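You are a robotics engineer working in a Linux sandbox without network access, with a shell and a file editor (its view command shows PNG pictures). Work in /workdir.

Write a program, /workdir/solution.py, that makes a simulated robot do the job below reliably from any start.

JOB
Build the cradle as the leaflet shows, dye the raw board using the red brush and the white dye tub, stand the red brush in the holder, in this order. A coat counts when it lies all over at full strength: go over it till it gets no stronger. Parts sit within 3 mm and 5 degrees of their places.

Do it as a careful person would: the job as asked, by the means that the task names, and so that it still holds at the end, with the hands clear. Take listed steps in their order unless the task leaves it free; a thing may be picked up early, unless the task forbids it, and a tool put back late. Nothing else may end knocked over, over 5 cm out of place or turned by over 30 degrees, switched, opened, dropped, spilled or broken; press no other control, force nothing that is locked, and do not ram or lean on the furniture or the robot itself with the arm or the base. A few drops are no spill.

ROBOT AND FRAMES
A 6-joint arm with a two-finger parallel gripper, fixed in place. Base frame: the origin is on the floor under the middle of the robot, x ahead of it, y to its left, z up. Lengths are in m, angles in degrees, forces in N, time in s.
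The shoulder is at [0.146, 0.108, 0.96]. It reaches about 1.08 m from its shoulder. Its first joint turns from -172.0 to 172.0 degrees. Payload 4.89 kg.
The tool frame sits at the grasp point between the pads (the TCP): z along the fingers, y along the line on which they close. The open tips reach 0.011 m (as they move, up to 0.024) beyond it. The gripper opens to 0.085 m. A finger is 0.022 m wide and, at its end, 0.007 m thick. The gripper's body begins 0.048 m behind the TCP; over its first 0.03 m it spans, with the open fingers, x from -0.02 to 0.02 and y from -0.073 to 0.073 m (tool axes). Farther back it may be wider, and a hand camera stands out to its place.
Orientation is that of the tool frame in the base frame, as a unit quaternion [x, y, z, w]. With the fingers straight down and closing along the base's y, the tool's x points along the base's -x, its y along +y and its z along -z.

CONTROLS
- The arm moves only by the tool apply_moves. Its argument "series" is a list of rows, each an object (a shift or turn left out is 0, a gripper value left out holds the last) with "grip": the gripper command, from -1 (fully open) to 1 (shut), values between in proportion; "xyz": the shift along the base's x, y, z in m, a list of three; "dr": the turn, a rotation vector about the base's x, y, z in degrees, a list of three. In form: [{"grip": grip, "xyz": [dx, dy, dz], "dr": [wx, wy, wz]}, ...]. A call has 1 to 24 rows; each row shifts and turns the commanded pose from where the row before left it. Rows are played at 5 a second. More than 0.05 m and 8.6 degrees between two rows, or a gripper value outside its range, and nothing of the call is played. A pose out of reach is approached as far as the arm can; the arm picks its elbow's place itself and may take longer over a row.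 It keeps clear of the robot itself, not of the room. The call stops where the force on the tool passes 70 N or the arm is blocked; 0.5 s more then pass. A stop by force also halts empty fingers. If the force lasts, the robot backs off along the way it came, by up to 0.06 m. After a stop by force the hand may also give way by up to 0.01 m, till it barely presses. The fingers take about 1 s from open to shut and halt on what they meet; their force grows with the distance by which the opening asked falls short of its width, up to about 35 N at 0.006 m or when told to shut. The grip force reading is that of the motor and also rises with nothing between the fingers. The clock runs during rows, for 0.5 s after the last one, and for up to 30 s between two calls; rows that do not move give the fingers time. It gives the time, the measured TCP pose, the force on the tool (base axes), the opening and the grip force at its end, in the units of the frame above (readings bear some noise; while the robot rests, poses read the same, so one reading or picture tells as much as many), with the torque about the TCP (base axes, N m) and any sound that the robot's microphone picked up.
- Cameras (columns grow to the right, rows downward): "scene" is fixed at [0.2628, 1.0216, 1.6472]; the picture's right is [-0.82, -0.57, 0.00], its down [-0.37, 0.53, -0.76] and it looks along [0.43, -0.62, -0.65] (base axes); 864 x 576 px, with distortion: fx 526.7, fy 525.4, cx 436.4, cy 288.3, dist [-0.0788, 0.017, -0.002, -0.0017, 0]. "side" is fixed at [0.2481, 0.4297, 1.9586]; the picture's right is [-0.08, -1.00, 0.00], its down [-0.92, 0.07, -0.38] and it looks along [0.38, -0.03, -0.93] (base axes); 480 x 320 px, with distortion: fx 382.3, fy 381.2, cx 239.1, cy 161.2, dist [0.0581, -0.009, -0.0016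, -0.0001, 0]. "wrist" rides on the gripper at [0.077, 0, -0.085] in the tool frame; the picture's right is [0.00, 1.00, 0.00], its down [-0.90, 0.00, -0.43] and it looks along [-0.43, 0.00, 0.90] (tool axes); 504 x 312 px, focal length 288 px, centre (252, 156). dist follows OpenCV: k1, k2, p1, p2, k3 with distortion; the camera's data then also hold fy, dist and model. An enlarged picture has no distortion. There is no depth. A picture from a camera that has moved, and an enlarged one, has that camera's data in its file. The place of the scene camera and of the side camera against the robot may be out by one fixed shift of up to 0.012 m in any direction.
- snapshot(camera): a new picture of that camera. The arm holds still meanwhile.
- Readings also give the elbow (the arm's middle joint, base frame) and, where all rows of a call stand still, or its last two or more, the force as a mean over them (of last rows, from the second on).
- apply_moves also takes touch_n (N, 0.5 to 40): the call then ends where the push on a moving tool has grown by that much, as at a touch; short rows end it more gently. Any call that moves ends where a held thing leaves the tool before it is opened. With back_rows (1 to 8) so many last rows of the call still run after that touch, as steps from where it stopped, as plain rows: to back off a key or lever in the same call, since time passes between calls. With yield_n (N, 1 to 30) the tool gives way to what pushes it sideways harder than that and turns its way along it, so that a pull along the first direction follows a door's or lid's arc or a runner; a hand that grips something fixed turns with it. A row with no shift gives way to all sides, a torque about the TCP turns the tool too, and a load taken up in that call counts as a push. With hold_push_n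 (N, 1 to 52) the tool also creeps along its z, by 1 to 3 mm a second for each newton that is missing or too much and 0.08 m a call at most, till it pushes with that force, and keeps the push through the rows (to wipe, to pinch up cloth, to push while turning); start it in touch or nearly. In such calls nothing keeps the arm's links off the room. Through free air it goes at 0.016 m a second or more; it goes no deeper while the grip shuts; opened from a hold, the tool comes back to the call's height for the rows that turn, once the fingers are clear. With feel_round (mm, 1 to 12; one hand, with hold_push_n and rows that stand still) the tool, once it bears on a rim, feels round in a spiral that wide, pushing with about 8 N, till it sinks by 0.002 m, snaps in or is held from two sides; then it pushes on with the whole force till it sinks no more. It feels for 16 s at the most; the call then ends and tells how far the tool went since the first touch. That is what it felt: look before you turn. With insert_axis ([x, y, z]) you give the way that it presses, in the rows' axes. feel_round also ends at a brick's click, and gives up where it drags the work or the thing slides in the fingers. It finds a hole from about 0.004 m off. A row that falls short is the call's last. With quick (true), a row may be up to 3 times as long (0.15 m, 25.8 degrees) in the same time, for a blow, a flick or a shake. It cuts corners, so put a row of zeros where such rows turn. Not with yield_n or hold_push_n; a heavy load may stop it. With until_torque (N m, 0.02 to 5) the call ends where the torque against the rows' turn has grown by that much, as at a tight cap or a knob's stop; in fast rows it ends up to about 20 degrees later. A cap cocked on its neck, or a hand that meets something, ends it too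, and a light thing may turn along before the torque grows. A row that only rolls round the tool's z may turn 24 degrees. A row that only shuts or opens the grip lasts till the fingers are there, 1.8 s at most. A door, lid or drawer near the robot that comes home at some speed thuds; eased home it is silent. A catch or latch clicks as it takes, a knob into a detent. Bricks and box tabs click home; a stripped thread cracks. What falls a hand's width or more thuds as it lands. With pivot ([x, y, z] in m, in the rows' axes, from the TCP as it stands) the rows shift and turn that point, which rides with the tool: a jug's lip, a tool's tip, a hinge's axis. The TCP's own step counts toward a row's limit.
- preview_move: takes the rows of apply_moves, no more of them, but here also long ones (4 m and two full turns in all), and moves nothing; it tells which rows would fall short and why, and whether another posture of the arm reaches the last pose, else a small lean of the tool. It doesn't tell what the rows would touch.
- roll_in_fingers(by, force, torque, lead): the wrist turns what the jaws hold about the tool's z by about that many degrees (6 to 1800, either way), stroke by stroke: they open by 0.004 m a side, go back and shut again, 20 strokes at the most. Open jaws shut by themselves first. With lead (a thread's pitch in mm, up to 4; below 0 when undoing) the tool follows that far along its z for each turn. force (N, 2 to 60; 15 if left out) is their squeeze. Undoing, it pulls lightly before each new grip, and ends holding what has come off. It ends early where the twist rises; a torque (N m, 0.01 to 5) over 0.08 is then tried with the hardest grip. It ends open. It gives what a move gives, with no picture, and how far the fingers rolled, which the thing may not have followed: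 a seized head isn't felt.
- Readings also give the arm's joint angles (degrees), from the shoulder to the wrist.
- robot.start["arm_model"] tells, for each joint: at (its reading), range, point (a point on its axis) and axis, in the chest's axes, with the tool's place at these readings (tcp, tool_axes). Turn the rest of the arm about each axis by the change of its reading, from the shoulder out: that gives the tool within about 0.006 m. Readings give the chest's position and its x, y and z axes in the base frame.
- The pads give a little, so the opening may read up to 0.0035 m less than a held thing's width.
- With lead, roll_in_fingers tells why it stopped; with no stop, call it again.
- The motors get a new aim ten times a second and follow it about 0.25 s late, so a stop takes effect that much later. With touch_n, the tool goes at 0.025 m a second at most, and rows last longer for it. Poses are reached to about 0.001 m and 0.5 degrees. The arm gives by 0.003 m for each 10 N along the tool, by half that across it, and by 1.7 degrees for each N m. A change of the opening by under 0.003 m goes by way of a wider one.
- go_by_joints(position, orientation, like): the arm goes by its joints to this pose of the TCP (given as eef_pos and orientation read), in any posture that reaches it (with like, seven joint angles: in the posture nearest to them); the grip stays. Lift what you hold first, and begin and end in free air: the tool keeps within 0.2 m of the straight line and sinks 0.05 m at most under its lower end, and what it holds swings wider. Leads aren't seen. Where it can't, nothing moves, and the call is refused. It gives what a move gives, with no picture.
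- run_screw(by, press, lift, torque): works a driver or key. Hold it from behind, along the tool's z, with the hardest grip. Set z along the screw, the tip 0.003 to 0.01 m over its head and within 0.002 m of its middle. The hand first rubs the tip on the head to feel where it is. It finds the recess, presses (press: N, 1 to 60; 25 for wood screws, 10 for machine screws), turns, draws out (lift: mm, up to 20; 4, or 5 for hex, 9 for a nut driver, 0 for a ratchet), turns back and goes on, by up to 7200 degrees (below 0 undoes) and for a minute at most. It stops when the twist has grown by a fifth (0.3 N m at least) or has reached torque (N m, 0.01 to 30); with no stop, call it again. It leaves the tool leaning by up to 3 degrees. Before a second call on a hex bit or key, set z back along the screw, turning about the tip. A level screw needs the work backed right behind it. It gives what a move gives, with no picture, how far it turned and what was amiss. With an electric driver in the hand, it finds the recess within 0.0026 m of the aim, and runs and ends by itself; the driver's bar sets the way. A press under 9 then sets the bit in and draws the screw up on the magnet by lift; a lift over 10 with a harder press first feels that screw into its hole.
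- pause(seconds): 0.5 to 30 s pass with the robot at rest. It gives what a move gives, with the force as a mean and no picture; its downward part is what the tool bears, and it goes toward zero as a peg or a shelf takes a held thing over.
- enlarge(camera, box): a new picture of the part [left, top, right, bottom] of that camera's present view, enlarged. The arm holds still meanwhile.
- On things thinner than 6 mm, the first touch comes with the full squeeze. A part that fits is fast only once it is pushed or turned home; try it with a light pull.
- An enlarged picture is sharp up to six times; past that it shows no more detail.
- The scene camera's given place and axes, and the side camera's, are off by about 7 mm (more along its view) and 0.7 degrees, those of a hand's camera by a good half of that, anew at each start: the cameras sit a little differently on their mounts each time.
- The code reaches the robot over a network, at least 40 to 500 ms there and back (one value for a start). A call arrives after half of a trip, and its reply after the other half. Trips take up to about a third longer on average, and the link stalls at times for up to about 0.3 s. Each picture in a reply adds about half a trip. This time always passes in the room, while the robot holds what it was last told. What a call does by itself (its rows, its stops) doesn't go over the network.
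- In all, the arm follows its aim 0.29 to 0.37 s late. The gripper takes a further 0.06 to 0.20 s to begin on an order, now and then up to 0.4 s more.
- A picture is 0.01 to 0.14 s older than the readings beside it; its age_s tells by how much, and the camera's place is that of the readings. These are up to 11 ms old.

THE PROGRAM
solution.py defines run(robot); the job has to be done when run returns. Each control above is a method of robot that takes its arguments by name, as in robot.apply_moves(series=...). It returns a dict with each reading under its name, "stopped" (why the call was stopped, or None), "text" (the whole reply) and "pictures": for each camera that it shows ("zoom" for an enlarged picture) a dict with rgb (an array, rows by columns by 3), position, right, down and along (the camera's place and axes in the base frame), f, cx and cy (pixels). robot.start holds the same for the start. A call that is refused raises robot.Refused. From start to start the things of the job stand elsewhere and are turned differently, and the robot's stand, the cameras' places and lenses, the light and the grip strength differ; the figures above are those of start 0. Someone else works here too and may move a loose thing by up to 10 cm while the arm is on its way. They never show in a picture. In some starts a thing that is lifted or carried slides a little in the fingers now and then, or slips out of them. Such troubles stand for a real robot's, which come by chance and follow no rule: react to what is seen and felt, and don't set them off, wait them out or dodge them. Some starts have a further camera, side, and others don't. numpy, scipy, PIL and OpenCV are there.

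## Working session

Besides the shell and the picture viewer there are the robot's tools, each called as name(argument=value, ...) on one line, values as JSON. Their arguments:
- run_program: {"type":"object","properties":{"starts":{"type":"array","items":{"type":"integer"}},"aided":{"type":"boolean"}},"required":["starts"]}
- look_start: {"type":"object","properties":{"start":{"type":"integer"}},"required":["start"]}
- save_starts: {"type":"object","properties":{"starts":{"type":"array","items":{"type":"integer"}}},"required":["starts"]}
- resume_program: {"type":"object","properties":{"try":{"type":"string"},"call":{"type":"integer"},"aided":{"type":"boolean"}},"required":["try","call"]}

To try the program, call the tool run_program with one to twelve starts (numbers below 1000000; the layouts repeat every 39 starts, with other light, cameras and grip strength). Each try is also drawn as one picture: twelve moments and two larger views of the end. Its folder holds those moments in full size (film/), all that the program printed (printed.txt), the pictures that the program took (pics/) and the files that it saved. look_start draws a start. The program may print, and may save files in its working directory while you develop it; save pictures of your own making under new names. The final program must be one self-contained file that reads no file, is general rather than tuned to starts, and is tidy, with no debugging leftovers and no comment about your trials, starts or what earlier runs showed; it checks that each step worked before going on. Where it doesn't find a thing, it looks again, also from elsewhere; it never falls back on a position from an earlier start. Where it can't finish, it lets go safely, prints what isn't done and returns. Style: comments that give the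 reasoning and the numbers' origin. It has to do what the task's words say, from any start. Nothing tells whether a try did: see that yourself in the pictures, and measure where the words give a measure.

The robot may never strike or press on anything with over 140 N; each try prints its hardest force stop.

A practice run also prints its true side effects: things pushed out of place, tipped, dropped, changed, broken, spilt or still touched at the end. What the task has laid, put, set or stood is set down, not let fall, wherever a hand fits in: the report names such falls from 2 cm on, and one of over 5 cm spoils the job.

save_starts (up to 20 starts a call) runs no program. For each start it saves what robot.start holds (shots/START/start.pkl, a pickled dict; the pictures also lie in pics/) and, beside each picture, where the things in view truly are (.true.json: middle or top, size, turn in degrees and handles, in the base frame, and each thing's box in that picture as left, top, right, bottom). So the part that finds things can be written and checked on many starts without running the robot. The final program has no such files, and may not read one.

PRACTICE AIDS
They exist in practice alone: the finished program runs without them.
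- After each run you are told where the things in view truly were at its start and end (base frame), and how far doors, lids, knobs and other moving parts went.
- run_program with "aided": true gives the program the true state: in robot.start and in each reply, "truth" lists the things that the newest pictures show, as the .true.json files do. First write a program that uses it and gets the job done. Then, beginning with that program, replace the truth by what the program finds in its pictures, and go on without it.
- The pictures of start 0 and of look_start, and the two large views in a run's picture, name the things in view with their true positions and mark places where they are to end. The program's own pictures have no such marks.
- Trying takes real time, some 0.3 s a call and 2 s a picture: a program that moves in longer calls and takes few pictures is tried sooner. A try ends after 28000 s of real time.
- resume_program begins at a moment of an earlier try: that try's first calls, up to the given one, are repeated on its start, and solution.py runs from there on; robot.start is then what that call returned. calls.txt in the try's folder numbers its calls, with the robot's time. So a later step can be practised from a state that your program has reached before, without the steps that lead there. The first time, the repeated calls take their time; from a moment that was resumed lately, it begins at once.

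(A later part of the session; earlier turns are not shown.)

```bash
cd /workdir; cat dev/src/50_scout.py
```

```text
# ---------------------------------------------------------------- keeping track of the things
PARTS = (BEARER, BAR, BOARD)
BENCH_WHITE = (-190, 190), (-1, 0.08), (-0.45, 1)
HALF_TURN = flat((0, 0, 0), 180)
CERTAIN = 1.2  # a search scores edges and tint, each up to 1
# Rows of survey poses (x, z and the y's), high over everything on the bench; the second is a second look.
SWEEPS = ((0.55, 1.25, (-0.2, 0.15, 0.5)), (0.66, 1.28, (0.65, 0.32, 0.0, -0.35)))


class Scout:
    """Moves the hand about and knows where the things are."""

    def __init__(self, robot):
        self.arm = Arm(robot)
        self.eye = Eye(robot, self.arm)
        self.plan = Planner(self.arm, self.eye)
        self.things = self.plan.things
        self.held = self.grasp = None  # the thing in the fingers, and the tool's pose in its frame

    def all_of(self, *shapes):
        return [thing for thing in self.things if thing.shape in shapes]

    def others(self, thing):
        """The boxes of all other things whose places are known."""
        return self.plan.obstacles(thing, *(other for other in self.things if other.unsure))

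    def top_of(self, part):
        """The uppermost of the parts that are stacked on this one, or else itself."""
        above = [other for other in self.all_of(*PARTS) if other is not self.held and not other.unsure
                 and other.centre[2] > part.centre[2] + 0.005 and gaps(part.hull, other.hull).min() < 0.002]
        return self.top_of(above[0]) if above else part

    def moving(self):
        hand = hand_boxes(self.arm.opening)
        return np.concatenate([hand, inv(self.grasp) @ self.held.shape.hull]) if self.held else hand

    def travel(self, end):
        load = (inv(self.grasp) @ self.held.shape.middle)[:3, 3] if self.held else None
        self.arm.follow(self.plan.route(end, self.moving(), self.plan.obstacles(self.held), load))

    def missing(self, thing, frame, views):
        """Whether the views have that pose in plain sight and do not show the thing's tint there."""
        core, likeness = apply(frame, thing.shape.core), []
        for view in views:
            camera = view.camera[:3, 3]
            steep = unit(camera - core)[:, 2] > 0.75  # at a slant the tub's wall hides the dye
            plain = steep & ~blocked(camera, core, self.others(thing))
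            like = self.eye.tinted(thing.shape.tint, [view], core)
            likeness += list(like[plain & np.isfinite(like)])
        return len(likeness) > 0.5 * len(core) and np.mean(likeness) < 0.25

    def look(self):
        """Takes a picture, and notes any loose thing that is not where it should be in it."""
        view = self.eye.look()
        if self.held:
            self.held.frame = self.arm.tool @ inv(self.grasp)
        for thing in self.all_of(TUB, BRUSH, *PARTS):
            if thing is not self.held and thing is self.top_of(thing) and self.missing(thing, thing.frame, [view]):
                thing.unsure = True
        return view

    def look_at(self, target, distance, yaw, tilt=(0, 0)):
        self.travel(self.plan.viewpoint(np.asarray(target), distance, yaw, self.moving(), tilt))
        return self.look()

    def look_round(self, target, distance):
        """Three views from different sides, which together give heights and tilts."""
        return [self.look_at(target, distance, yaw, tilt) for yaw, tilt in ((-45, (28, 0)), (0, (0, -15)), (45, (-28, 0)))]

    def sweep(self, x, z, places):
        views = []
        for y in places:
            end = pose((x, y, z), (0, -15, 0)) @ DOWN
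            self.travel(end) if self.things else self.arm.follow(self.arm.line(self.arm.tool, end) + [end])
            views.append(self.look())
        return views

    def possible(self, shape, frame, covers):
        """Whether a thing can lie at that pose: on something and in nothing, but for the error of measuring."""
        large = covers[np.linalg.norm(covers[:, :3, :3], axis=1).max(1) > 0.01]  # dowels do go into a bearer
        ground = lowest(frame @ shape.hull) - self.plan.floor(frame[None])[0]
        return (gaps(frame @ shape.solid[:1], large).min() > -0.006
                and min(ground, gaps(frame @ shape.hull, covers).min()) < 0.008)

    def search(self, shape, views, region, rests, give, covers):
        """Looks for a shape in a region (a box), in any yaw and in postures near those given.

        Gives a score and the best pose, or 0 and None.
        Where `give` allows no change of height, the shape stands on the bench.
        """
        eye, found = self.eye, [(0, None)]
        for rest in rests:
            anchor = apply(rest, shape.core.mean(0))
            seeds = apply(region, eye.random.uniform(-1, 1, (60000, 3)))
            if not give[2]:
                seeds[:, 2] = self.plan.bench + anchor[2]
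            seeds = seeds[eye.tinted(shape.tint, views, seeds) > 0.4]
            seeds = seeds[~inside(seeds, swollen(covers, 0.002))]
            if not len(seeds):
                continue
            count = 10000
            lean = eye.random.standard_t(2, (count, 3)).clip(-8, 8) * give[3:] * (1.5, 1.5, 0)
            frames = (flat(seeds[eye.random.integers(len(seeds), size=count)], eye.random.uniform(0, 360, count))
                      @ pose(turn=lean) @ pose(-anchor) @ rest)
            for frame in eye.climb(shape, views, frames, give)[:6]:
                for reach in (6, 3):
                    frame, borne = eye.fit(shape, frame, views, give, covers, reach)
                frame, extra = self.orient(shape, frame, views, covers)
                match = eye.match(shape, views, frame)
                if borne > shape.enough and match > 0.25 and (shape is PLATE or self.possible(shape, frame, covers)):
                    found.append((borne + match + extra, frame))
        return max(found, key=lambda item: item[0])

    def orient(self, shape, frame, views, covers):
        """Turns a nail bar so that its row of four nails is where the model has it; says how plainly they show."""
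        if shape is not BAR:
            return frame, 0
        shown = [self.eye.nails_shown(frame @ turn, views, covers) for turn in (np.eye(4), HALF_TURN)]
        return frame @ HALF_TURN if shown[1] > shown[0] else frame, 2 * max(shown)

    def strip(self, height=0):
        """The part of the bench that is worked on, from its front edge to the plate's back, as a box."""
        return self.plan.origin @ boxes((-750, 650, -90, self.plan.front / MM, 0, 1 + height / MM))[0]

    def lay_out(self, plate, views):
        """Goes by the plate from here on, and finds how far the bench's white top reaches in front of it."""
        self.plan.lay_out(plate.frame)
        depths = np.arange(0.1, 0.4, 0.005)
        lines = apply(plate.frame, [(u, v, 0) for v in depths for u in np.arange(-0.5, 0.5, 0.01)])
        white = np.nan_to_num(self.eye.tinted(BENCH_WHITE, views, lines)).reshape(len(depths), -1).mean(1)
        self.plan.front = depths[white > 0.6 * white.max()].max()

    def discover(self, shape, views, region, rest, give):
        """Finds one more thing of that shape, with a second sweep from elsewhere if need be."""
        for again in (False, True):
            if again:
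                views += self.sweep(*SWEEPS[1])
            _, frame = self.search(shape, views, region, [rest], give, self.others(None))
            if frame is not None and (shape is not TUB or self.is_white(frame, views)):
                self.things.append(Thing(shape, frame))
                return self.things[-1]
        raise Trouble(f"did not find the {shape.name}")

    def is_white(self, tub, views):
        """Whether a vessel's rim is about as light as the bench, unlike that of the dark pot."""
        rim = apply(tub, circle(0.042, 0.056, 24))
        lightness = np.concatenate([sample(view.colour, view.project(rim))[:, 2] for view in views])
        return np.nanmedian(lightness) - self.eye.white[2] > -0.7

    def survey(self):
        """Finds everything, and on the way the camera's true place on the hand."""
        views = self.sweep(*SWEEPS[0])
        self.eye.balance(views)
        plate = self.discover(PLATE, views, boxes((400, 1100, -500, 900, 720, 900))[0], np.eye(4), FLOATING)
        if plate.frame[0, 1] > 0:
            plate.frame = plate.frame @ HALF_TURN
        self.lay_out(plate, views)
        # What stands tall has to be known before the hand comes lower.
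        self.discover(LEAFLET, views, self.strip(), PROPPED, SLIDING)
        holder = self.discover(HOLDER, views, self.strip(), np.eye(4), SLIDING)
        brush = Thing(BRUSH, holder.frame @ IN_HOLDER)
        self.things.append(brush)
        # Seen from opposite sides and at a slant, the plate shows every error in the camera's given place.
        close = [self.look_at(plate.place, 0.32, yaw, tilt) for yaw, tilt in (
            (90, (25, 0)), (90, (0, 0)), (0, (0, -20)), (-90, (0, 0)), (-90, (-25, 0)))]
        before = self.plan.bench
        for reach in (10, 3):
            plate.frame, borne = self.eye.fit(PLATE, plate.frame, views + close, FLOATING, self.others(plate), reach, calibrate=True)
        if borne < PLATE.enough:
            raise Trouble("could not calibrate the camera on the plate")
        self.lay_out(plate, views)
        for thing in self.all_of(LEAFLET, HOLDER):
            thing.frame = raised(thing.frame, self.plan.bench - before)
            thing.frame = self.eye.fit(thing.shape, thing.frame, views + close, SLIDING, self.others(thing), 6)[0]
        brush.frame, brush.unsure = holder.frame @ IN_HOLDER, False
        for shape in (TUB, BOARD, BEARER, BEARER, BAR, BAR):
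            self.discover(shape, views, self.strip(), np.eye(4), SLIDING)

    def sighted(self, thing, views, give):
        """The pose at which the views show a thing near its last place, or None."""
        shape, covers = thing.shape, self.others(thing)
        frame, borne = self.eye.track(shape, thing.frame, views, give, covers, 6)
        there = borne > shape.enough and self.possible(shape, frame, covers) and not self.missing(thing, frame, views)
        return frame if there else None

    def confirm(self, thing, views, give):
        """Gives a thing's pose in the views; where they do not show it, it has to be searched for."""
        core = apply(thing.frame, thing.shape.core)
        if np.isfinite(self.eye.tinted(thing.shape.tint, views, core)).mean() < 0.2:
            return thing.frame  # too little of it is in the pictures to tell
        frame = self.sighted(thing, views, give)
        thing.unsure = frame is None
        if thing.unsure:
            raise Trouble(f"the {thing.shape.name} is not where it was")
        return frame

    def locate(self, thing, views, give=SLIDING):
        thing.frame = self.confirm(thing, views, give)

    def hunt(self, thing, views, region):
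        """Searches a region for a loose thing, lying in any way that it can."""
        shape, covers = thing.shape, self.others(thing)
        if shape not in (BRUSH, *PARTS):
            return self.search(shape, views, region, [np.eye(4)], SLIDING, covers)
        rests = [about_length(shape, 90 * k) for k in range(4 if shape in (BEARER, BAR) else 1)]
        score, frame = self.search(shape, views, region, rests + [ON_TIP] * (shape is BRUSH), TUMBLING, covers)
        if frame is None:
            return 0, None
        if shape is BEARER:
            frame = self.which_face(frame, views, covers)
        level = resting(shape, squared(frame), self.plan.bench)  # what lies nearly flat on the bench lies quite flat
        if abs(apply(level @ shape.hull, CORNERS) - apply(frame @ shape.hull, CORNERS)).max() < 0.003:
            frame = self.eye.fit(shape, level, views, SLIDING, covers, 2)[0]
        return score, frame

    def which_face(self, frame, views, covers):
        """A bearer is nearly square: of the ways it can lie along a line, takes that with most edges borne out."""
        upright, ways = np.degrees(np.arctan2(-frame[2, 1], frame[2, 2])), []
        for roll in (0, *(upright + np.arange(0, 360, 90))):
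            turned = frame @ about_length(BEARER, roll)
            for reach in (6, 3):
                turned, borne = self.eye.fit(BEARER, turned, views, TUMBLING, covers, reach)
            edges = sum(len(view.find_edges(BEARER, turned, covers, 2)[0]) for view in views)
            ways.append((edges * (borne - 0.6), turned))  # an edge that does not show counts against it
        return max(ways, key=lambda way: way[0])[1]

    def find_again(self, thing):
        """Searches for a thing that was moved or has fallen: first around its last place, then everywhere."""
        shape, found = thing.shape, []
        for sweep in (None, *SWEEPS):
            centre = np.append(thing.centre[:2], self.plan.bench + 0.03)
            if sweep:
                views, region = self.sweep(*sweep), self.strip(0.15)
            else:
                views, region = self.look_round(centre, 0.32), pose(centre) @ boxes((-200, 200, -200, 200, -30, 130))[0]
            score, frame = self.hunt(thing, views, region)
            if frame is not None and (sweep or np.linalg.norm(frame[:2, 3] - centre[:2]) > 0.1):
                views = self.look_round(apply(frame, shape.middle[:3, 3]), 0.28)  # it was too far off to measure well
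                score, frame = self.hunt(thing, views, swollen(frame @ shape.hull, 0.03)[0])
            if frame is None and not sweep:  # the search by colour misses what is half hidden
                score, frame = 1, self.sighted(thing, views, 0.4 * TUMBLING if shape is BRUSH else SLIDING)
            if frame is not None:
                found.append((score, frame))
                if score > CERTAIN:
                    break
        if not found:
            raise Trouble(f"did not find the {shape.name} again")
        thing.frame, thing.unsure = max(found, key=lambda item: item[0])[1], False
```

```bash
cd /workdir; cat dev/src/60_hand.py
```

```text
# ---------------------------------------------------------------- taking and setting down
GIVE_ACROSS = 0.00015  # m per N: how the arm gives sideways, by its data sheet
# How a held thing may have moved, about the TCP: across, between the pads, down; and the turns about these.
IN_FINGERS = np.array([0.001, 0.0015, 0.003, 0.4, 1.5, 0.4])


class Handler(Scout):
    """Takes things up, carries them and sets them down."""

    def headroom(self, part, frame):
        """How high a part must be over that pose to be free of whatever it sits in or on."""
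        for height in (LIFT, 0.035, 0.05, 0.07, 0.1):
            if gaps(raised(frame, height) @ part.shape.hull, self.plan.obstacles(part)).min() > 0.006:
                break
        return height

    def spread(self, part, tool, width):
        """Opens the fingers as wide as there is room for at that pose."""
        for opening in (width + 4 * PLAY, width + 2 * PLAY, width + PLAY):
            if self.plan.room([tool, raised(tool, HOVER)], hand_boxes(min(opening, WIDE_OPEN)), self.plan.obstacles(part)).min() > 0.008:
                break
        self.arm.grip(opening)

    @staticmethod
    def hover(part, tool):
        """The pose over a grasp at which the fingertips are clear of the part."""
        return raised(tool, max(HOVER, highest(part.hull) - tool[2, 3] + 0.036))

    def take(self, part, grasp):
        """Looks closely at the part, grips it and lifts it."""
        arm, shape, planned = self.arm, part.shape, part.frame
        held_as = about_length(shape, grasp.roll) @ grasp.frame
        self.spread(part, planned @ held_as, grasp.width)
        views = [self.look_at(part.centre, 0.27, yaw_of(planned @ held_as @ DOWN))]
        self.locate(part, views)
        self.travel(self.hover(part, part.frame @ held_as))
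        views.append(self.look())
        self.confirm(part, views[1:], 0.2 * SLIDING)  # someone may have moved it while the arm was on its way
        part.frame = self.eye.fit(shape, part.frame, views, SLIDING, self.others(part))[0]
        part.frame = self.orient(shape, part.frame, views, self.others(part))[0]
        if abs(apply(part.frame @ shape.hull, CORNERS) - apply(planned @ shape.hull, CORNERS)).max() > 0.006:
            raise Trouble(f"the {shape.name} lies otherwise than was planned for")
        tool = part.frame @ held_as
        part.unsure = True  # until it is in the fingers
        arm.settle(self.hover(part, tool), 0.0015)
        if arm.creep(tool, 0.017, touch=6):
            raise Trouble(f"the fingers met something on the way down to the {shape.name}")
        arm.settle(tool, MM)
        gripped = arm.tool
        arm.grip(0)
        if abs(arm.opening - grasp.width) > 0.005:
            raise Trouble(f"the fingers missed the {shape.name}")
        # The pads square and centre the part; along it and in height it stays as the tool found it.
        off = apply(inv(tool), gripped[:3, 3]) * (1, 0, 1)
        self.held, self.grasp = part, grasp.frame @ pose(off)
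        arm.holding, part.unsure = arm.opening, False
        if arm.creep(raised(gripped, self.headroom(part, part.frame)), 0.015, touch=20):
            raise Trouble(f"the {shape.name} caught on something as it was lifted")
        self.measure_hold()

    def measure_hold(self):
        """Takes a picture and corrects how the held thing sits in the fingers."""
        part, views, tool = self.held, [self.look()], self.arm.tool
        pivot, covers = flat(tool[:3, 3], yaw_of(tool @ flat((0, 0, 0), 90)) - 90), self.others(part)
        frame, borne = self.eye.track(part.shape, part.frame, views, IN_FINGERS, covers, 10, pivot)
        if borne < 0.35:
            raise Trouble(f"could not make out how the {part.shape.name} sits in the fingers")
        part.frame, self.grasp = frame, inv(frame) @ tool
        return views[0]

    def press_home(self, goal, force):
        """Lowers the held thing in short steps till it bears; returns how high over the goal it came to rest."""
        arm, tool = self.arm, goal @ self.grasp
        free = arm.force
        for _ in range(40):
            push, left = arm.force - free, arm.tool[2, 3] - tool[2, 3]
            if push[2] > (3 if left < 0.002 else force) or left < -0.004:
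                break
            # Where a dowel or a notch pushes it aside, that is the way in: go along with it.
            guided = abs(push[:2]) > 1.5
            tool[:2, 3] = np.where(guided, arm.tool[:2, 3] + push[:2] * GIVE_ACROSS, tool[:2, 3])
            arm.straight(raised(tool, left - np.clip(left / 2, 0.0015, 0.003 if push[2] < 2 else 0.002)))
        return arm.tool[2, 3] - tool[2, 3]

    def put(self, goal):
        """Carries the held thing to the goal, sets it down and lets go."""
        arm, part = self.arm, self.held
        height = self.headroom(part, goal)
        self.travel(raised(goal @ self.grasp, height))
        # If it does not go in at once, it is tried a little to each side, as far as the measuring may be out.
        for aside in ((0, 0), (0, 0), (1, 0), (-1, 0), (0, 1), (0, -1), (1.5, 1.5), (-1.5, -1.5), (1.5, -1.5), (-1.5, 1.5)):
            self.measure_hold()
            aim = pose((*np.multiply(aside, MM), 0)) @ goal
            tool = raised(aim @ self.grasp, 0.003)  # it may drop that last bit if the fingertips land first
            if not np.isfinite(self.plan.strain(tool[None], arm.opening, self.plan.obstacles(part))[0]):
                raise Trouble(f"the {part.shape.name} has slid too far in the fingers")
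            arm.settle(raised(aim @ self.grasp, height - 0.004))
            if self.press_home(aim, 12) < 0.0028:
                return self.let_go()
            arm.creep(raised(arm.tool, goal[2, 3] + height - (arm.tool @ inv(self.grasp))[2, 3]), 0.015, touch=20)
        raise Trouble(f"the {part.shape.name} would not go into its place")

    def let_go(self):
        arm, part, tool = self.arm, self.held, self.arm.tool
        part.frame, self.held = tool @ inv(self.grasp), None
        self.spread(part, tool, arm.opening)
        if arm.creep(self.hover(part, tool), 0.025, touch=6):
            part.unsure = True
            raise Trouble(f"the fingers caught on the {part.shape.name}")

    def set_aside(self):
        """Sets the held part down on the nearest free place, on a face that the present hold allows."""
        part, hand = self.held, hand_boxes(self.arm.opening + PLAY)
        part.frame = self.arm.tool @ inv(self.grasp)
        rests = [about_length(part.shape, 90 * k) @ inv(part.shape.middle) for k in range(4)]
        rests = [pose(turn=turn_of(rest)) for rest in rests if (rest @ self.grasp)[2, 2] < -0.2]
        for spot in self.plan.spots(part, rests or [pose(turn=turn_of(squared(part.frame)))], part.place):
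            tool = spot @ self.grasp
            tool = raised(tool, np.clip(self.plan.bench + 0.002 - lowest(tool @ hand), 0, 0.015))
            if self.plan.strain(tool[None], self.arm.opening + PLAY, self.plan.obstacles(part), steep=0.2)[0] < 3:
                self.travel(raised(tool, LIFT))
                self.press_home(raised(tool @ inv(self.grasp), -0.006), 3)
                part.unsure = True
                return self.let_go()
        raise Trouble(f"found no place to set the {part.shape.name} down")

    def give_up_hold(self):
        """As a last resort lowers the held thing where it is, as far as the hand has room, and lets go."""
        tools = pose(np.outer(np.arange(0, 0.3, 0.005), (0, 0, -1))) @ self.arm.tool
        room = self.plan.room(tools, hand_boxes(self.arm.opening + PLAY), self.plan.obstacles(self.held))
        clear = np.cumprod((room > 0.012) & (self.arm.spare_reach(tools) > 0)).sum()
        self.arm.straight(tools[max(clear - 1, 0)], touch_n=3)
        self.let_go()

    def bring(self, parts, goals):
        """Moves one of the parts to one of the goals or, where no one grasp does that, a stage toward it."""
        ways = {part: self.plan.ways_to_take(part, part.frame) for part in parts}
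        grasp, part, goal = min(((self.plan.best_for(part, ways[part], [goal]), part, goal)
                                 for part in parts for goal in goals), key=lambda option: option[0].cost)
        if grasp.cost > 7:
            for other in parts:
                staged, spot = self.plan.by_way_of(other, ways[other], goals)
                if staged.cost + 1 < grasp.cost:
                    grasp, part, goal = staged, other, spot
        if grasp.frame is None:
            part.unsure = True
            raise Trouble(f"found no way to take the {part.shape.name}")
        self.take(part, grasp)
        self.put(goal)
        part.frame = resting(part.shape, squared(part.frame), lowest(goal @ part.shape.hull))
        self.locate(part, [self.look_at(part.centre, 0.27, yaw_of(self.arm.tool @ DOWN))],
                    SLIDING if part.shape is not BRUSH else 0.4 * TUMBLING)
```

```bash
cd /workdir; cat dev/src/70_job.py dev/src/80_run.py dev/src/90_dev.py
```

```text
# ---------------------------------------------------------------- the job
# The cradle as the leaflet shows it, in the plate's frame (x along it, y toward the robot): the bearers on
# the dowels, the bars in their notches with both rows of four nails toward -x, the board on the nails.
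SEATS = ((BEARER, flat((0, -0.042, 0.009), 0)), (BEARER, flat((0, 0.042, 0.009), 0)),
         (BAR, flat((0.095, 0, 0.020), -90)), (BAR, flat((-0.095, 0, 0.020), -90)),
         (BOARD, flat((0, 0, 0.056), 0)))
LANES = (-0.014, 0.014)  # the brush is 26 mm wide and the board 56 mm
STROKE_END = 0.103  # the 10 mm thick tip stays on the board, whose ends are at 112 mm
BRUSH_PUSH = 3  # N: enough to lay dye on, too little to drag or tip the board on its nails
# The coat is read as log(R / B) in 8 patches a lane, of 9 points each; the brush hides the very middle.
PATCHES = MM * np.array([[(x + dx, np.sign(lane) * y, 16) for dx in (-5, 0, 5) for y in (12, 16, 20)]
                         for lane in LANES for x in (-99, -74, -49, -24, 24, 49, 74, 99)])
FULL_COAT, NO_STRONGER = 0.3, 0.04  # a coat adds about 0.5 to the raw wood's reading; readings repeat within 0.02
MOST_ROUNDS, MOST_STEPS = 7, 60  # without setbacks it takes 2 rounds and 9 steps


class Job(Handler):
    def __init__(self, robot):
        super().__init__(robot)
        self.coated = False
        self.shades = []  # the board's patches: raw, and then after each round

    def goals(self, shape, seat):
        goal = self.plan.origin @ seat
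        return [goal] if shape is BAR else [goal, goal @ HALF_TURN]

    def occupant(self, shape, seat):
        """The part that is in that seat, with some margin against the 3 mm and 5 degrees allowed."""
        for part, goal in itertools.product(self.all_of(shape), self.goals(shape, seat)):
            off = inv(goal) @ part.frame
            if np.linalg.norm(off[:2, 3]) < 0.0024 and abs(off[2, 3]) < 0.003 and np.linalg.norm(turn_of(off)) < 2.5:
                return part
        return None

    def open_seat(self):
        return next((seat for seat in SEATS if not self.occupant(*seat)), None)

    def brush_stands(self):
        """Whether the brush's tip is on the floor of the holder's slot, with the handle up."""
        brush = inv(self.all_of(HOLDER)[0].frame) @ self.all_of(BRUSH)[0].frame
        return not self.held and brush[2, 0] > 0.97 and (abs(apply(brush, TIP)) < (0.012, 0.008, 0.012)).all()

    def build(self, shape, seat):
        """Fills a seat, after clearing away any part that lies in the way from above."""
        settled = [self.occupant(*other) for other in itertools.takewhile(lambda other: other[1] is not seat, SEATS)]
        settled += [self.occupant(*other) for other in SEATS if other[0] is shape]
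        loose = [part for part in self.all_of(*PARTS) if part not in settled]
        goals = self.goals(shape, seat)
        shaft = np.concatenate([raised(goals[0], up) @ shape.hull for up in (0, 0.02, 0.04)])
        in_the_way = [part for part in loose if gaps(part.hull, shaft).min() < 0.003]
        in_the_way.sort(key=lambda part: -highest(part.hull))
        tops = [self.top_of(part) for part in in_the_way[:1] or loose if part.shape is shape or in_the_way]
        fitting = [part for part in tops if part.shape is shape]
        if fitting:
            return self.bring(fitting, goals)
        grasps = self.plan.ways_to_take(tops[0], tops[0].frame)
        if not grasps:
            raise Trouble(f"found no way to take the {tops[0].shape.name} out of the way")
        self.take(tops[0], grasps[0])
        self.set_aside()

    def stand_brush(self):
        holder, brush = self.all_of(HOLDER)[0], self.all_of(BRUSH)[0]
        goals = [holder.frame @ turn @ IN_HOLDER for turn in (np.eye(4), HALF_TURN)]
        if not self.held:
            return self.bring([brush], goals)
        self.put(min(goals, key=lambda goal: np.linalg.norm(turn_of(inv(goal) @ brush.frame))))
        self.locate(brush, self.look_round(apply(brush.frame, (0, 0, 0)), 0.25), 0.4 * TUMBLING)

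    def upright_at(self, point):
        """The brush's pose with its tip at that point and its breadth across the board."""
        brush, yaw = self.all_of(BRUSH)[0], yaw_of(self.plan.origin)
        options = [flat(point, yaw + turn) @ ON_TIP for turn in (0, 180)]
        return max(options, key=lambda frame: frame[:3, 1] @ brush.frame[:3, 1])

    def take_brush(self):
        brush, tub, holder = (self.all_of(shape)[0] for shape in (BRUSH, TUB, HOLDER))
        board = self.occupant(*SEATS[-1])
        self.locate(tub, [self.look_at(tub.centre, 0.27, 0)])
        views = self.look_round(holder.place + (0, 0, 0.08), 0.25)
        self.locate(holder, views)
        self.locate(brush, views, 0.4 * TUMBLING)
        points = [*apply(board.frame, [(x, y, 0.016) for x in (-STROKE_END, STROKE_END) for y in LANES]), tub.place + (0, 0, 0.014)]
        ways = [grasp for grasp in self.plan.ways_to_take(brush, brush.frame, rolls=(0,)) if grasp.width < 0.015]
        grasp = self.plan.best_for(brush, ways, [self.upright_at(point) for point in points])
        if grasp.frame is None:
            raise Trouble("found no grasp of the brush that reaches tub and board")
        self.take(brush, grasp)

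    def dip(self):
        """Dips the bristles, and lets them drain over the dye so that they do not drip on the way."""
        arm, tub = self.arm, self.all_of(TUB)[0]

        def tool(height):
            return self.upright_at(tub.place + (0, 0, height)) @ self.grasp

        self.travel(tool(0.08))
        self.locate(tub, [self.measure_hold()])
        arm.settle(tool(0.08), 0.003)
        touched = arm.creep(tool(0.014), 0.035, touch=3)  # the dye stands 38 mm high, the bristles are 38 mm long
        arm.play([{}] * 5)
        arm.straight(tool(0.05), 0.01)
        arm.play([{}] * 24)
        arm.straight(tool(0.085), 0.01)
        if touched:
            tub.unsure = True
            raise Trouble("the brush met something in the tub")

    def paint(self, board, lane):
        """Four strokes along one half of the board, beginning and ending in its middle."""
        arm = self.arm

        def tool(x, height):
            return self.upright_at(apply(board.frame, (x, lane, BOARD.size[2] + height))) @ self.grasp

        self.travel(tool(0, 0.02))
        self.measure_hold()
        free = arm.force[2]
        arm.settle(tool(0, 0.004), MM)
        for _ in range(12):
            if arm.force[2] - free > 1.5:
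                break
            arm.straight(tool(0, arm.tool[2, 3] - tool(0, 0)[2, 3] - MM))
        else:
            raise Trouble("the brush did not reach the board")
        # Each stroke goes in three parts, so that the drift is made good before the board's end.
        for x in np.array([0.7, 1, 0, -0.7, -1, 0, 0.7, 1, 0, -0.7, -1, 0]) * STROKE_END:
            aim = tool(x, 0)
            aim[2, 3] = arm.tool[2, 3]
            arm.straight(aim, 0.012, hold_push_n=BRUSH_PUSH, insert_axis=[0, 0, -1])
        arm.straight(raised(arm.tool, 0.02), 0.01)

    def measure_coat(self, board):
        """Reads the board's patches, seen past the brush while that is held low over the plate's front."""
        points = apply(board.frame, PATCHES.reshape(-1, 3))

        def off_centre(tool):
            seen = apply(inv(tool @ self.eye.mount), points)
            return abs(seen[:, :2] / seen[:, 2:] / (0.8, 0.45)).max()  # 1 is near the picture's border

        tools = [self.upright_at(apply(self.plan.origin, (0, y, z))) @ self.grasp
                 for z in (0.092, 0.12) for y in (0.03, 0.045, 0.06, 0.08)]
        self.travel(min(tools, key=lambda tool: max(off_centre(tool), 1)))
        view = self.measure_hold()
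        self.confirm(board, [view], 0.2 * SLIDING)
        colour = sample(view.colour, view.project(points))
        colour[blocked(view.camera[:3, 3], points, swollen(self.held.hull, 0.002))] = np.nan
        return np.ma.masked_invalid(colour[:, 0] + colour[:, 1]).reshape(len(PATCHES), -1).mean(1)

    def dye(self):
        """One more round over the whole board; the coat is done when a round has made it no stronger."""
        if not self.held:
            self.take_brush()
        board = self.occupant(*SEATS[-1])
        if not self.shades:
            self.shades.append(self.measure_coat(board))
        for lane in LANES:
            self.dip()
            self.paint(board, lane)
        self.shades.append(self.measure_coat(board))
        raw, (before, now) = self.shades[0], self.shades[-2:]
        self.coated = bool((now - before).max() < NO_STRONGER and (now - raw).min() > FULL_COAT)

    def recover(self, first_try):
        """Gets back to an empty hand in free air after a step went wrong."""
        arm, part = self.arm, self.held
        if part and not arm.holding:  # it fell, shortly before the arm stopped
            part.frame, part.unsure, self.held = arm.tool @ inv(self.grasp), True, None
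            back = arm.last[:3, 3] - arm.tool[:3, 3]
            part.frame = pose(back * min(0.5, 0.07 / (np.linalg.norm(back) + MM))) @ part.frame
        if self.held:
            if lowest(arm.tool @ inv(self.grasp) @ part.shape.hull) < self.plan.bench + 0.08:
                arm.straight(raised(arm.tool, 0.02), touch_n=15)
            return self.stand_brush() if part.shape is BRUSH and first_try else self.set_aside()
        if arm.opening < 0.075:
            arm.grip(arm.opening + PLAY if arm.opening > 0.005 else 0.02)
        rise = np.clip(self.plan.bench + 0.2 - arm.tool[2, 3], 0, 0.08)  # the brush in its holder is 0.17 m high
        arm.straight(raised(arm.tool, rise), touch_n=15)
        arm.grip(WIDE_OPEN)

    def step(self):
        """Does the next thing that the state of the work calls for; returns whether all is done."""
        unsure = [thing for thing in self.things if thing.unsure]
        seat = self.open_seat()
        dyeing = not self.coated and len(self.shades) <= MOST_ROUNDS
        if self.held and self.held.shape is not BRUSH:
            self.set_aside()
        elif self.held and (unsure or seat or not dyeing):
            self.stand_brush()
        elif unsure:
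            self.find_again(unsure[0])
        elif not self.held and not self.brush_stands():
            self.stand_brush()
        elif seat:
            self.coated = False  # a last round follows any work on the cradle, which keeps the order of the steps
            self.build(*seat)
        elif dyeing:
            self.dye()
        else:
            return self.inspect()
        return False

    def inspect(self):
        """A last look at the board; what lies under it is held in place by dowels and notches."""
        board = self.occupant(*SEATS[-1])
        self.locate(board, [self.look_at(board.centre, 0.28, yaw) for yaw in (0, -60)])
        return not self.open_seat() and not any(thing.unsure for thing in self.things)

    def work(self):
        """Works till the job is done or no headway is made; returns what is left undone."""
        self.survey()
        in_a_row = 0
        for _ in range(MOST_STEPS):
            try:
                if self.step():
                    break
                in_a_row = 0
            except Trouble as trouble:
                print(f"Setback: {trouble}")
                in_a_row += 1
                for attempt in range(3):
                    try:
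                        self.recover(attempt == 0)
                        break
                    except Trouble as further:
                        print(f"Setback: {further}")
                if in_a_row > 4:
                    break
        checks = [(self.open_seat(), "the cradle is not complete"), (not self.coated, "the coat is not at full strength"),
                  (not self.brush_stands(), "the brush is not in the holder")]
        checks += [(thing.unsure, f"the {thing.shape.name} was lost from sight") for thing in self.things]
        return [text for undone, text in checks if undone]

    def withdraw(self):
        """Lets go of whatever is still held, resting on what is under it, and takes the hand up and away."""
        if self.held:
            self.give_up_hold()
        x, z, _ = SWEEPS[0]
        self.travel(pose((x, 0.1, z), (0, -15, 0)) @ DOWN)


def run(robot):
    job = Job(robot)
    try:
        undone = job.work()
    except (Trouble, robot.Refused) as trouble:
        undone = [f"stopped early: {trouble}"]
    try:
        job.withdraw()
    except (Trouble, robot.Refused) as trouble:
        undone.append(f"the hand may not be clear: {trouble}")
    print("Not done: " + "; ".join(undone) if undone else "Done: cradle built, board dyed, brush in its holder.")


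import pickle as _pk, time as _time, traceback as _tb
LOG=[]; J=[None]; STOP_AFTER=None
def _truth_of(t,T,off):
    c=apply(t.frame,(0,0,{BEARER:.012,BAR:.018,BOARD:.0083,BRUSH:.006,TUB:.028}.get(t.shape,0)))
    c2=[x for x in T if 'centre' in x and x['name'] in {BEARER:['notched bearer'],BAR:['short nail bar'],BOARD:['raw board'],BRUSH:['red brush'],TUB:['white dye tub']}.get(t.shape,[])]
    if not c2: return ''
    x=min(c2,key=lambda x:np.linalg.norm(c-x['centre'])); yaw=wrap(yaw_of(t.frame)-x['yaw']-(90 if t.shape is BAR else 0))
    if t.shape is not BAR: yaw=wrap(2*yaw)/2
    tilt=np.degrees(np.arccos(np.clip(t.frame[2,0 if t.shape is BRUSH else 2],-1,1)))
    return f"err {((c-x['centre'])*1000).round(1)}"+('' if t.shape in(TUB,BRUSH) else f" yaw {yaw:.1f}")+(f" tilt {tilt:.0f}/{x['tilt']}" if x['tilt'] or tilt>1.5 else '')
def _err(t): return f"{t.shape.name} {_truth_of(t,LOG[-1]['truth'] or [],0)}"
_look=Eye.look
def _dev_look(self):
    import sys
    r=self.robot.snapshot(camera='wrist'); p=dict(r['pictures']['wrist']); v=View(self,p,self.arm.opening); rgb=p.pop('rgb'); p['png']=cv2.imencode('.png',rgb[:,:,::-1])[1]; j=J[0]
    f=sys._getframe(2)
    while f.f_code.co_name in('look_at','look_round','<listcomp>','wrapped','look'): f=f.f_back
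    LOG.append(dict(tag=f.f_code.co_name,cam='wrist',pic=p,reading={k:x for k,x in self.arm.reading.items() if k not in('pictures','text','truth')},truth=r.get('truth'),things=[(t.shape.name,t.frame.copy(),t.unsure) for t in j.things],
        held=None if not j.held else (j.held.shape.name,j.grasp.copy()),correction=self.correction.copy(),white=self.white.copy(),mount=self.given_mount,origin=j.plan.origin))
    v.index=len(LOG)-1
    return v
Eye.look=_dev_look
def _wrap(cls,name,before=None,after=None):
    f=getattr(cls,name)
    def wrapped(self,*a,**k):
        b=before(self,*a,**k) if before else None; r=f(self,*a,**k)
        if after: after(self,r,b,*a,**k)
        return r
    setattr(cls,name,wrapped)
_Q=[0]
_wrap(Eye,'fit',after=lambda s,r,b,*a,**k:_Q.__setitem__(0,r[1]))
_wrap(Scout,'survey',after=lambda s,r,b:print('survey',s.plan.origin[:3,3].round(4),round(yaw_of(s.plan.origin),2),'cam',(s.eye.correction[:3,3]*1000).round(1),turn_of(s.eye.correction).round(2),'front',round(s.plan.front,3),
   *[f"\n   {t.shape.name} {(apply(inv(s.plan.origin),t.place)*1000).round(1)} {yaw_of(t.frame):.1f} {_truth_of(t,[x for e in LOG[:3] for x in e['truth'] or []],0)}" for t in s.things[1:]]))
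_wrap(Eye,'track',after=lambda s,r,b,*a,**k:_Q.__setitem__(0,r[1]))
_wrap(Scout,'sighted',after=lambda s,r,b,t,v,*a:print(f"   sight #{v[-1].index}/{len(v)} q{_Q[0]:.2f}",_err(Thing(t.shape,r)) if r is not None else t.shape.name+' NONE '+_err(t)))
def _limit(s,*a):
    if s.arm.reading['clock']>LIMIT[0]: raise RuntimeError('dev time limit')
LIMIT=[1500]
_wrap(Job,'step',before=_limit)
_wrap(Scout,'find_again',before=lambda s,t:print('find_again',t.shape.name,t.place.round(3),'#',len(LOG)),after=lambda s,r,b,t:print(f'   found q{_Q[0]:.2f}',t.place.round(3),_err(t)))
_wrap(Handler,'take',before=lambda s,p,g:print(f"take {p.shape.name} t={s.arm.reading['clock']} cost {g.cost:.1f} roll {g.roll} w {g.width:.3f} at {(g.frame[:3,3]*1000).round()} z {(p.frame@g.frame)[:3,2].round(2)}"))
_wrap(Handler,'measure_hold',before=lambda s:s.grasp.copy(),after=lambda s,r,b:print(f"   hold #{r.index} q{_Q[0]:.2f} moved {((b@inv(s.grasp))[:3,3]*1000).round(1)} {turn_of(b@inv(s.grasp)).round(1)}",_err(s.held)))
_wrap(Handler,'press_home',after=lambda s,r,b,g,f:print(f"   pressed left {r*1000:.1f} off {((s.arm.tool@inv(s.grasp)-g)[:2,3]*1000).round(1)} F {s.arm.force}"))
_wrap(Job,'measure_coat',after=lambda s,r,b,bd:print(f'   coat #{len(LOG)-1}',((r-(s.shades[0] if s.shades else 0))*100).round().filled(-99).astype(int).tolist()))
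_wrap(Job,'paint',before=lambda s,b,l:_F.clear(),after=lambda s,r,b,*a:print('   paint F',_F[-16:]))
_F=[]
_wrap(Arm,'play',after=lambda s,r,b,*a,**k:_F.append(round(float(s.force[2]),1)))
_run=run; _init=Job.__init__
def _dev_init(self,robot): J[0]=self; _init(self,robot)
Job.__init__=_dev_init
def run(robot):
    t=_time.process_time()
    try: _run(robot)
    except Exception: print(_tb.format_exc())
    _pk.dump(LOG,open('log.pkl','wb'))
    print('cpu',round(_time.process_time()-t),'clock',J[0].arm.reading['clock'],'pictures',len(LOG)); print(' '*1700)
```

View /workdir/start0/pics/000_scene.png

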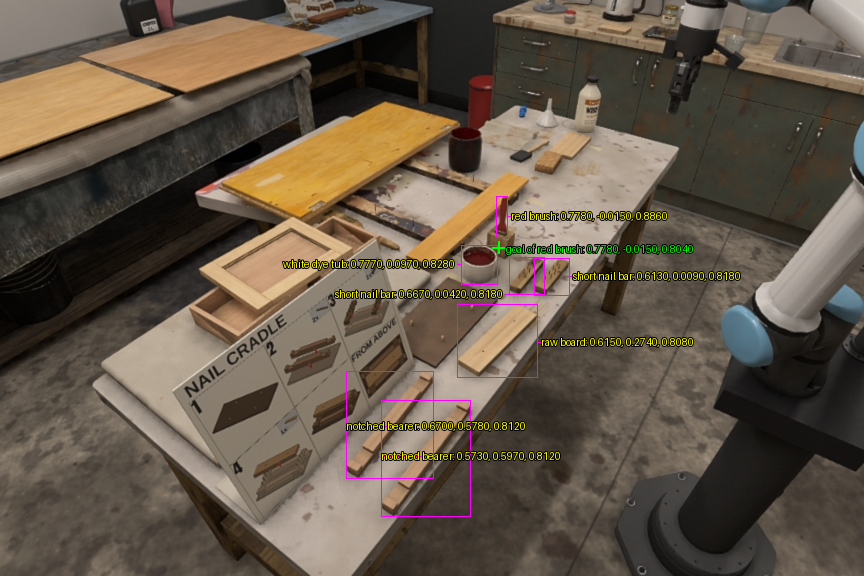

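```bash
cd /workdir; ls runs; cat dev/ed.py dev/pr.sh dev/t3.py dev/mk.py dev/mm.sh; nproc; free -g
```

```text
002_start0
004_start0
005_start0
006_start0
007_start0
008_start0
009_start0
010_start0
011_start0
012_start0
013_start4
014_start11
014_start23
014_start4
014_start6
015_start11
016_start11
017_start0
018_start0
018_start11
019_start1
019_start2
019_start3
019_start4
019_start5
019_start6
019_start7
019_start8
020_start1
020_start4
020_start5
020_start6
020_start7
020_start8
021_start1
021_start12
021_start4
021_start5
021_start6
021_start7
021_start8
def sub(f,a,b):
    import glob
    f=glob.glob(f'/workdir/dev/src/{f}*.py')[0]
    s=open(f).read(); assert s.count(a)==1,(f,a,s.count(a)); open(f,'w').write(s.replace(a,b))
for f in "$@"; do echo "== $f"; sed -e "s/'name': '[a-z -]*', //; s/'size': \[[^]]*\], //; s/'centre': //; s/'foot_top_z'//; s/'//g; s/  */ /g" $f/printed.txt | cut -c1-${W:-150}; done
# replay of hunts on look_round triples of a log: every loose thing near the middle is searched as if lost
import sys,time; sys.path[:0]=['.','dev']
import lg,pickle,solution as S
from solution import *
from solution import _truth_of
SH={s.name:s for s in (PLATE,LEAFLET,HOLDER,BRUSH,TUB,BOARD,BEARER,BAR)}
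class R:
    def __init__(s,n): s.start=pickle.load(open(f'shots/{n%39}/start.pkl','rb'))
def state(run,e):
    j=Job(R(int(run.split('start')[1]))); j.eye.given_mount=e['mount']; j.eye.correction=e['correction']; j.eye.white=e['white']; j.plan.lay_out(e['origin']); j.plan.front=0.2
    for n,f,u in e['things']: t=Thing(SH[n],f); t.unsure=u; j.things.append(t)
    return j
def view(j,e,i=0):
    p=dict(e['pic']); p['rgb']=lg.img(e)[:,:,::-1].copy(); v=View(j.eye,p,e['reading']['gripper_width']); v.index=i; return v
if __name__=='__main__':
    run=sys.argv[1]; L=lg.load(run)
    for i in map(int,sys.argv[2:]):
        j=state(run,L[i]); V=[view(j,L[k],k) for k in(i,i+1,i+2)]; T=[x for k in(i,i+1,i+2) for x in L[k]['truth']]
        cam=V[1].camera; c=cam[:3,3]+cam[:3,2]*(0.83-cam[2,3])/cam[2,2]
        lost=[t for t in j.things if t.unsure]
        for t in lost+[t for t in j.all_of(TUB,BRUSH,*PARTS) if not t.unsure and np.linalg.norm(t.centre[:2]-c[:2])<0.16]:
            t0=time.time(); sc,f=j.hunt(t,V,pose(c)@boxes((-200,200,-200,200,-30,130))[0])
            print(run,i,'LOST' if t.unsure else '',t.shape.name,round(float(sc),2),f'{np.linalg.norm(f[:2,3]-c[:2])*1000:.0f}mm '+_truth_of(Thing(t.shape,f),T,0) if f is not None else None,f'{time.time()-t0:.0f}s',flush=True)
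            if t.unsure and f is not None and sc>CERTAIN: t.frame,t.unsure=f,False
# kinematic mock: the planner and the job's logic on true layouts, with perfect seeing
import sys,pickle,json,glob,time,traceback; sys.path[:0]=['.','dev']
import solution as S
from solution import *
class Rob:
    class Refused(Exception): pass
    def __init__(s,n):
        s.start=pickle.load(open(f'shots/{n}/start.pkl','rb')); s.r={k:s.start[k] for k in('eef_pos','orientation','gripper_width','ft_force')}; s.r['stopped']=None; s.r['clock']=0; s.calls=0; s.w=0; s.j=None; s.minroom=1; s.edge=1; s.high=0; s.overtub=0
    def apply_moves(s,series,**k):
        assert 1<=len(series)<=24; p=np.array(s.r['eef_pos']); R=Rotation.from_quat(s.r['orientation']); s.r=dict(s.r); s.calls+=1; j=s.j
        for row in series:
            assert np.linalg.norm(row.get('xyz',0))<=0.05 and np.linalg.norm(row.get('dr',0))<=8.6
            p=p+row.get('xyz',0); R=Rotation.from_rotvec(row.get('dr',[0,0,0]),degrees=True)*R
            if 'grip' in row: s.r['gripper_width']=max((1-row['grip'])*0.0425,s.w if row['grip']==1 else 0)
            T=pose(p,R.as_rotvec(degrees=True)); assert j.arm.spare_reach(T)[0]>-0.002,'reach'
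            if j.held:
                c=(T@inv(j.grasp)@j.held.shape.middle)[:3,3]; s.edge=min(s.edge,j.plan.front-apply(inv(j.plan.origin),c)[1])
                if j.held.shape is not BRUSH:
                    s.h1=max(getattr(s,'h1',0),lowest(T@inv(j.grasp)@j.held.shape.hull)-0.8); s.high=max(s.high,s.h1); s.overtub+=np.linalg.norm(row.get('xyz',0))*(np.linalg.norm(c[:2]-j.all_of(TUB)[0].place[:2])<0.06)
        s.r['eef_pos']=p; s.r['orientation']=R.as_quat(); s.r['clock']+=len(series)*0.2+0.8; return s.r
    def pause(s,seconds): return s.r
def truth(n):
    T={}
    for f in glob.glob(f'shots/{n}/pics/*.true.json'):
        for x in json.load(open(f))['things']:
            if 'centre' in x: T[x['name'],tuple(x['centre'])]=x
    return list(T.values())
def desc(g,F):
    T=F@g.frame; return f"c{g.cost:.1f} r{g.roll} t{np.degrees(np.arccos(-T[2,2])):.0f}"
class Mock(Job):
    def __init__(s,n,leaf=(361,37),say=False):
        r=Rob(n); super().__init__(r); r.j=s; s.r=r; s.n=n; s.leaf=leaf; s.out=[]; s.say=say
    def survey(s):
        T=truth(s.n); h=[x for x in T if 'brush' in x['name']][0]['centre']; O=flat((h[0]-0.0228,h[1]+0.305,0.8),90)
        s.things+=[Thing(PLATE,O),Thing(LEAFLET,O@flat((s.leaf[0]*MM,s.leaf[1]*MM,0),180)@PROPPED),Thing(HOLDER,flat((h[0],h[1],0.8),0)),Thing(BRUSH,flat((h[0],h[1],0.8),0)@IN_HOLDER)]
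        for x in T:
            for k,sh,dy in (('bearer',BEARER,0),('bar',BAR,90),('board',BOARD,0),('tub',TUB,0)):
                if x['name'].endswith(k): s.things.append(Thing(sh,flat((*x['centre'][:2],0.8),x['yaw']+dy)))
        s.plan.lay_out(O); s.plan.front=0.205; s.sweep(*SWEEPS[0])
        for yaw,tilt in ((90,(25,0)),(90,(0,0)),(0,(0,-20)),(-90,(0,0)),(-90,(-25,0))): s.look_at(O[:3,3],0.32,yaw,tilt)
    def look(s):
        if s.held: s.held.frame=s.arm.tool@inv(s.grasp)
    def confirm(s,t,*a): t.unsure=False; return t.frame
    def orient(s,shape,frame,*a): return frame,0
    def measure_hold(s): s.look()
    def find_again(s,t): s.look_round(t.place,0.32); t.unsure=False
    def take(s,p,g):
        s.r.w=g.width; s.out.append(p.shape.name[-5:]+' '+desc(g,p.frame)); super().take(p,g)
    def press_home(s,goal,force):
        s.out[-1]+=f' h{getattr(s.r,"h1",0)*1000:.0f}'; s.r.h1=0
        if force==3: goal=raised(goal,0.01)
        s.arm.straight(goal@s.grasp); return 0
    def paint(s,board,lane):
        tool=lambda x,h:s.upright_at(apply(board.frame,(x,lane,BOARD.size[2]+h)))@s.grasp
        s.travel(tool(0,0.02))
    def measure_coat(s,board):
        class Stop(Exception): pass
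        def mh(): raise Stop
        s.measure_hold=mh
        try: super().measure_coat(board)
        except Stop: pass
        del s.measure_hold
        if not s.shades: s.out.append(str((apply(inv(s.plan.origin)@s.arm.tool@inv(s.grasp),TIP)*1000).round()))
        return np.full(16,0.5*bool(s.shades))
    def recover(s,*a):
        s.bad=getattr(s,'bad',0)+1
        if s.bad>2: raise RuntimeError('stuck')
        super().recover(*a)
def go(j):
    t=time.time()
    try: res=j.work(); j.withdraw()
    except Exception as e: res=repr(e)+(traceback.format_exc() if not isinstance(e,(RuntimeError,Trouble)) else '')
    r=j.r; print(j.n,j.leaf,res or 'ok','|'.join(j.out),f"edge {r.edge*1000:.0f} high {r.high*1000:.0f} tub {r.overtub*1000:.0f} t{r.r['clock']:.0f} cpu {time.time()-t:.0f}",flush=True)
if __name__=='__main__':
    leaf=eval(sys.argv[1])
    for n in (map(int,sys.argv[2:]) if sys.argv[2:] else range(25)): go(Mock(n,leaf))
#!/bin/bash
cd /workdir; export OMP_NUM_THREADS=1
timeout 560 python3 -W ignore dev/mk.py $1 0 1 2 3 4 5 6 7 8 9 10 11 > dev/o1.txt 2>&1 &
timeout 560 python3 -W ignore dev/mk.py $1 12 13 14 15 16 17 18 19 20 21 22 23 24 > dev/o2.txt 2>&1; wait; cat dev/o1.txt dev/o2.txt | sed 's/earer //g; s/l bar //g; s/board //; s/brush //; s/ r0//g'
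2
               total        used        free      shared  buff/cache   available
Mem:               3           0           3           0           0           3
Swap:              0           0           0
```

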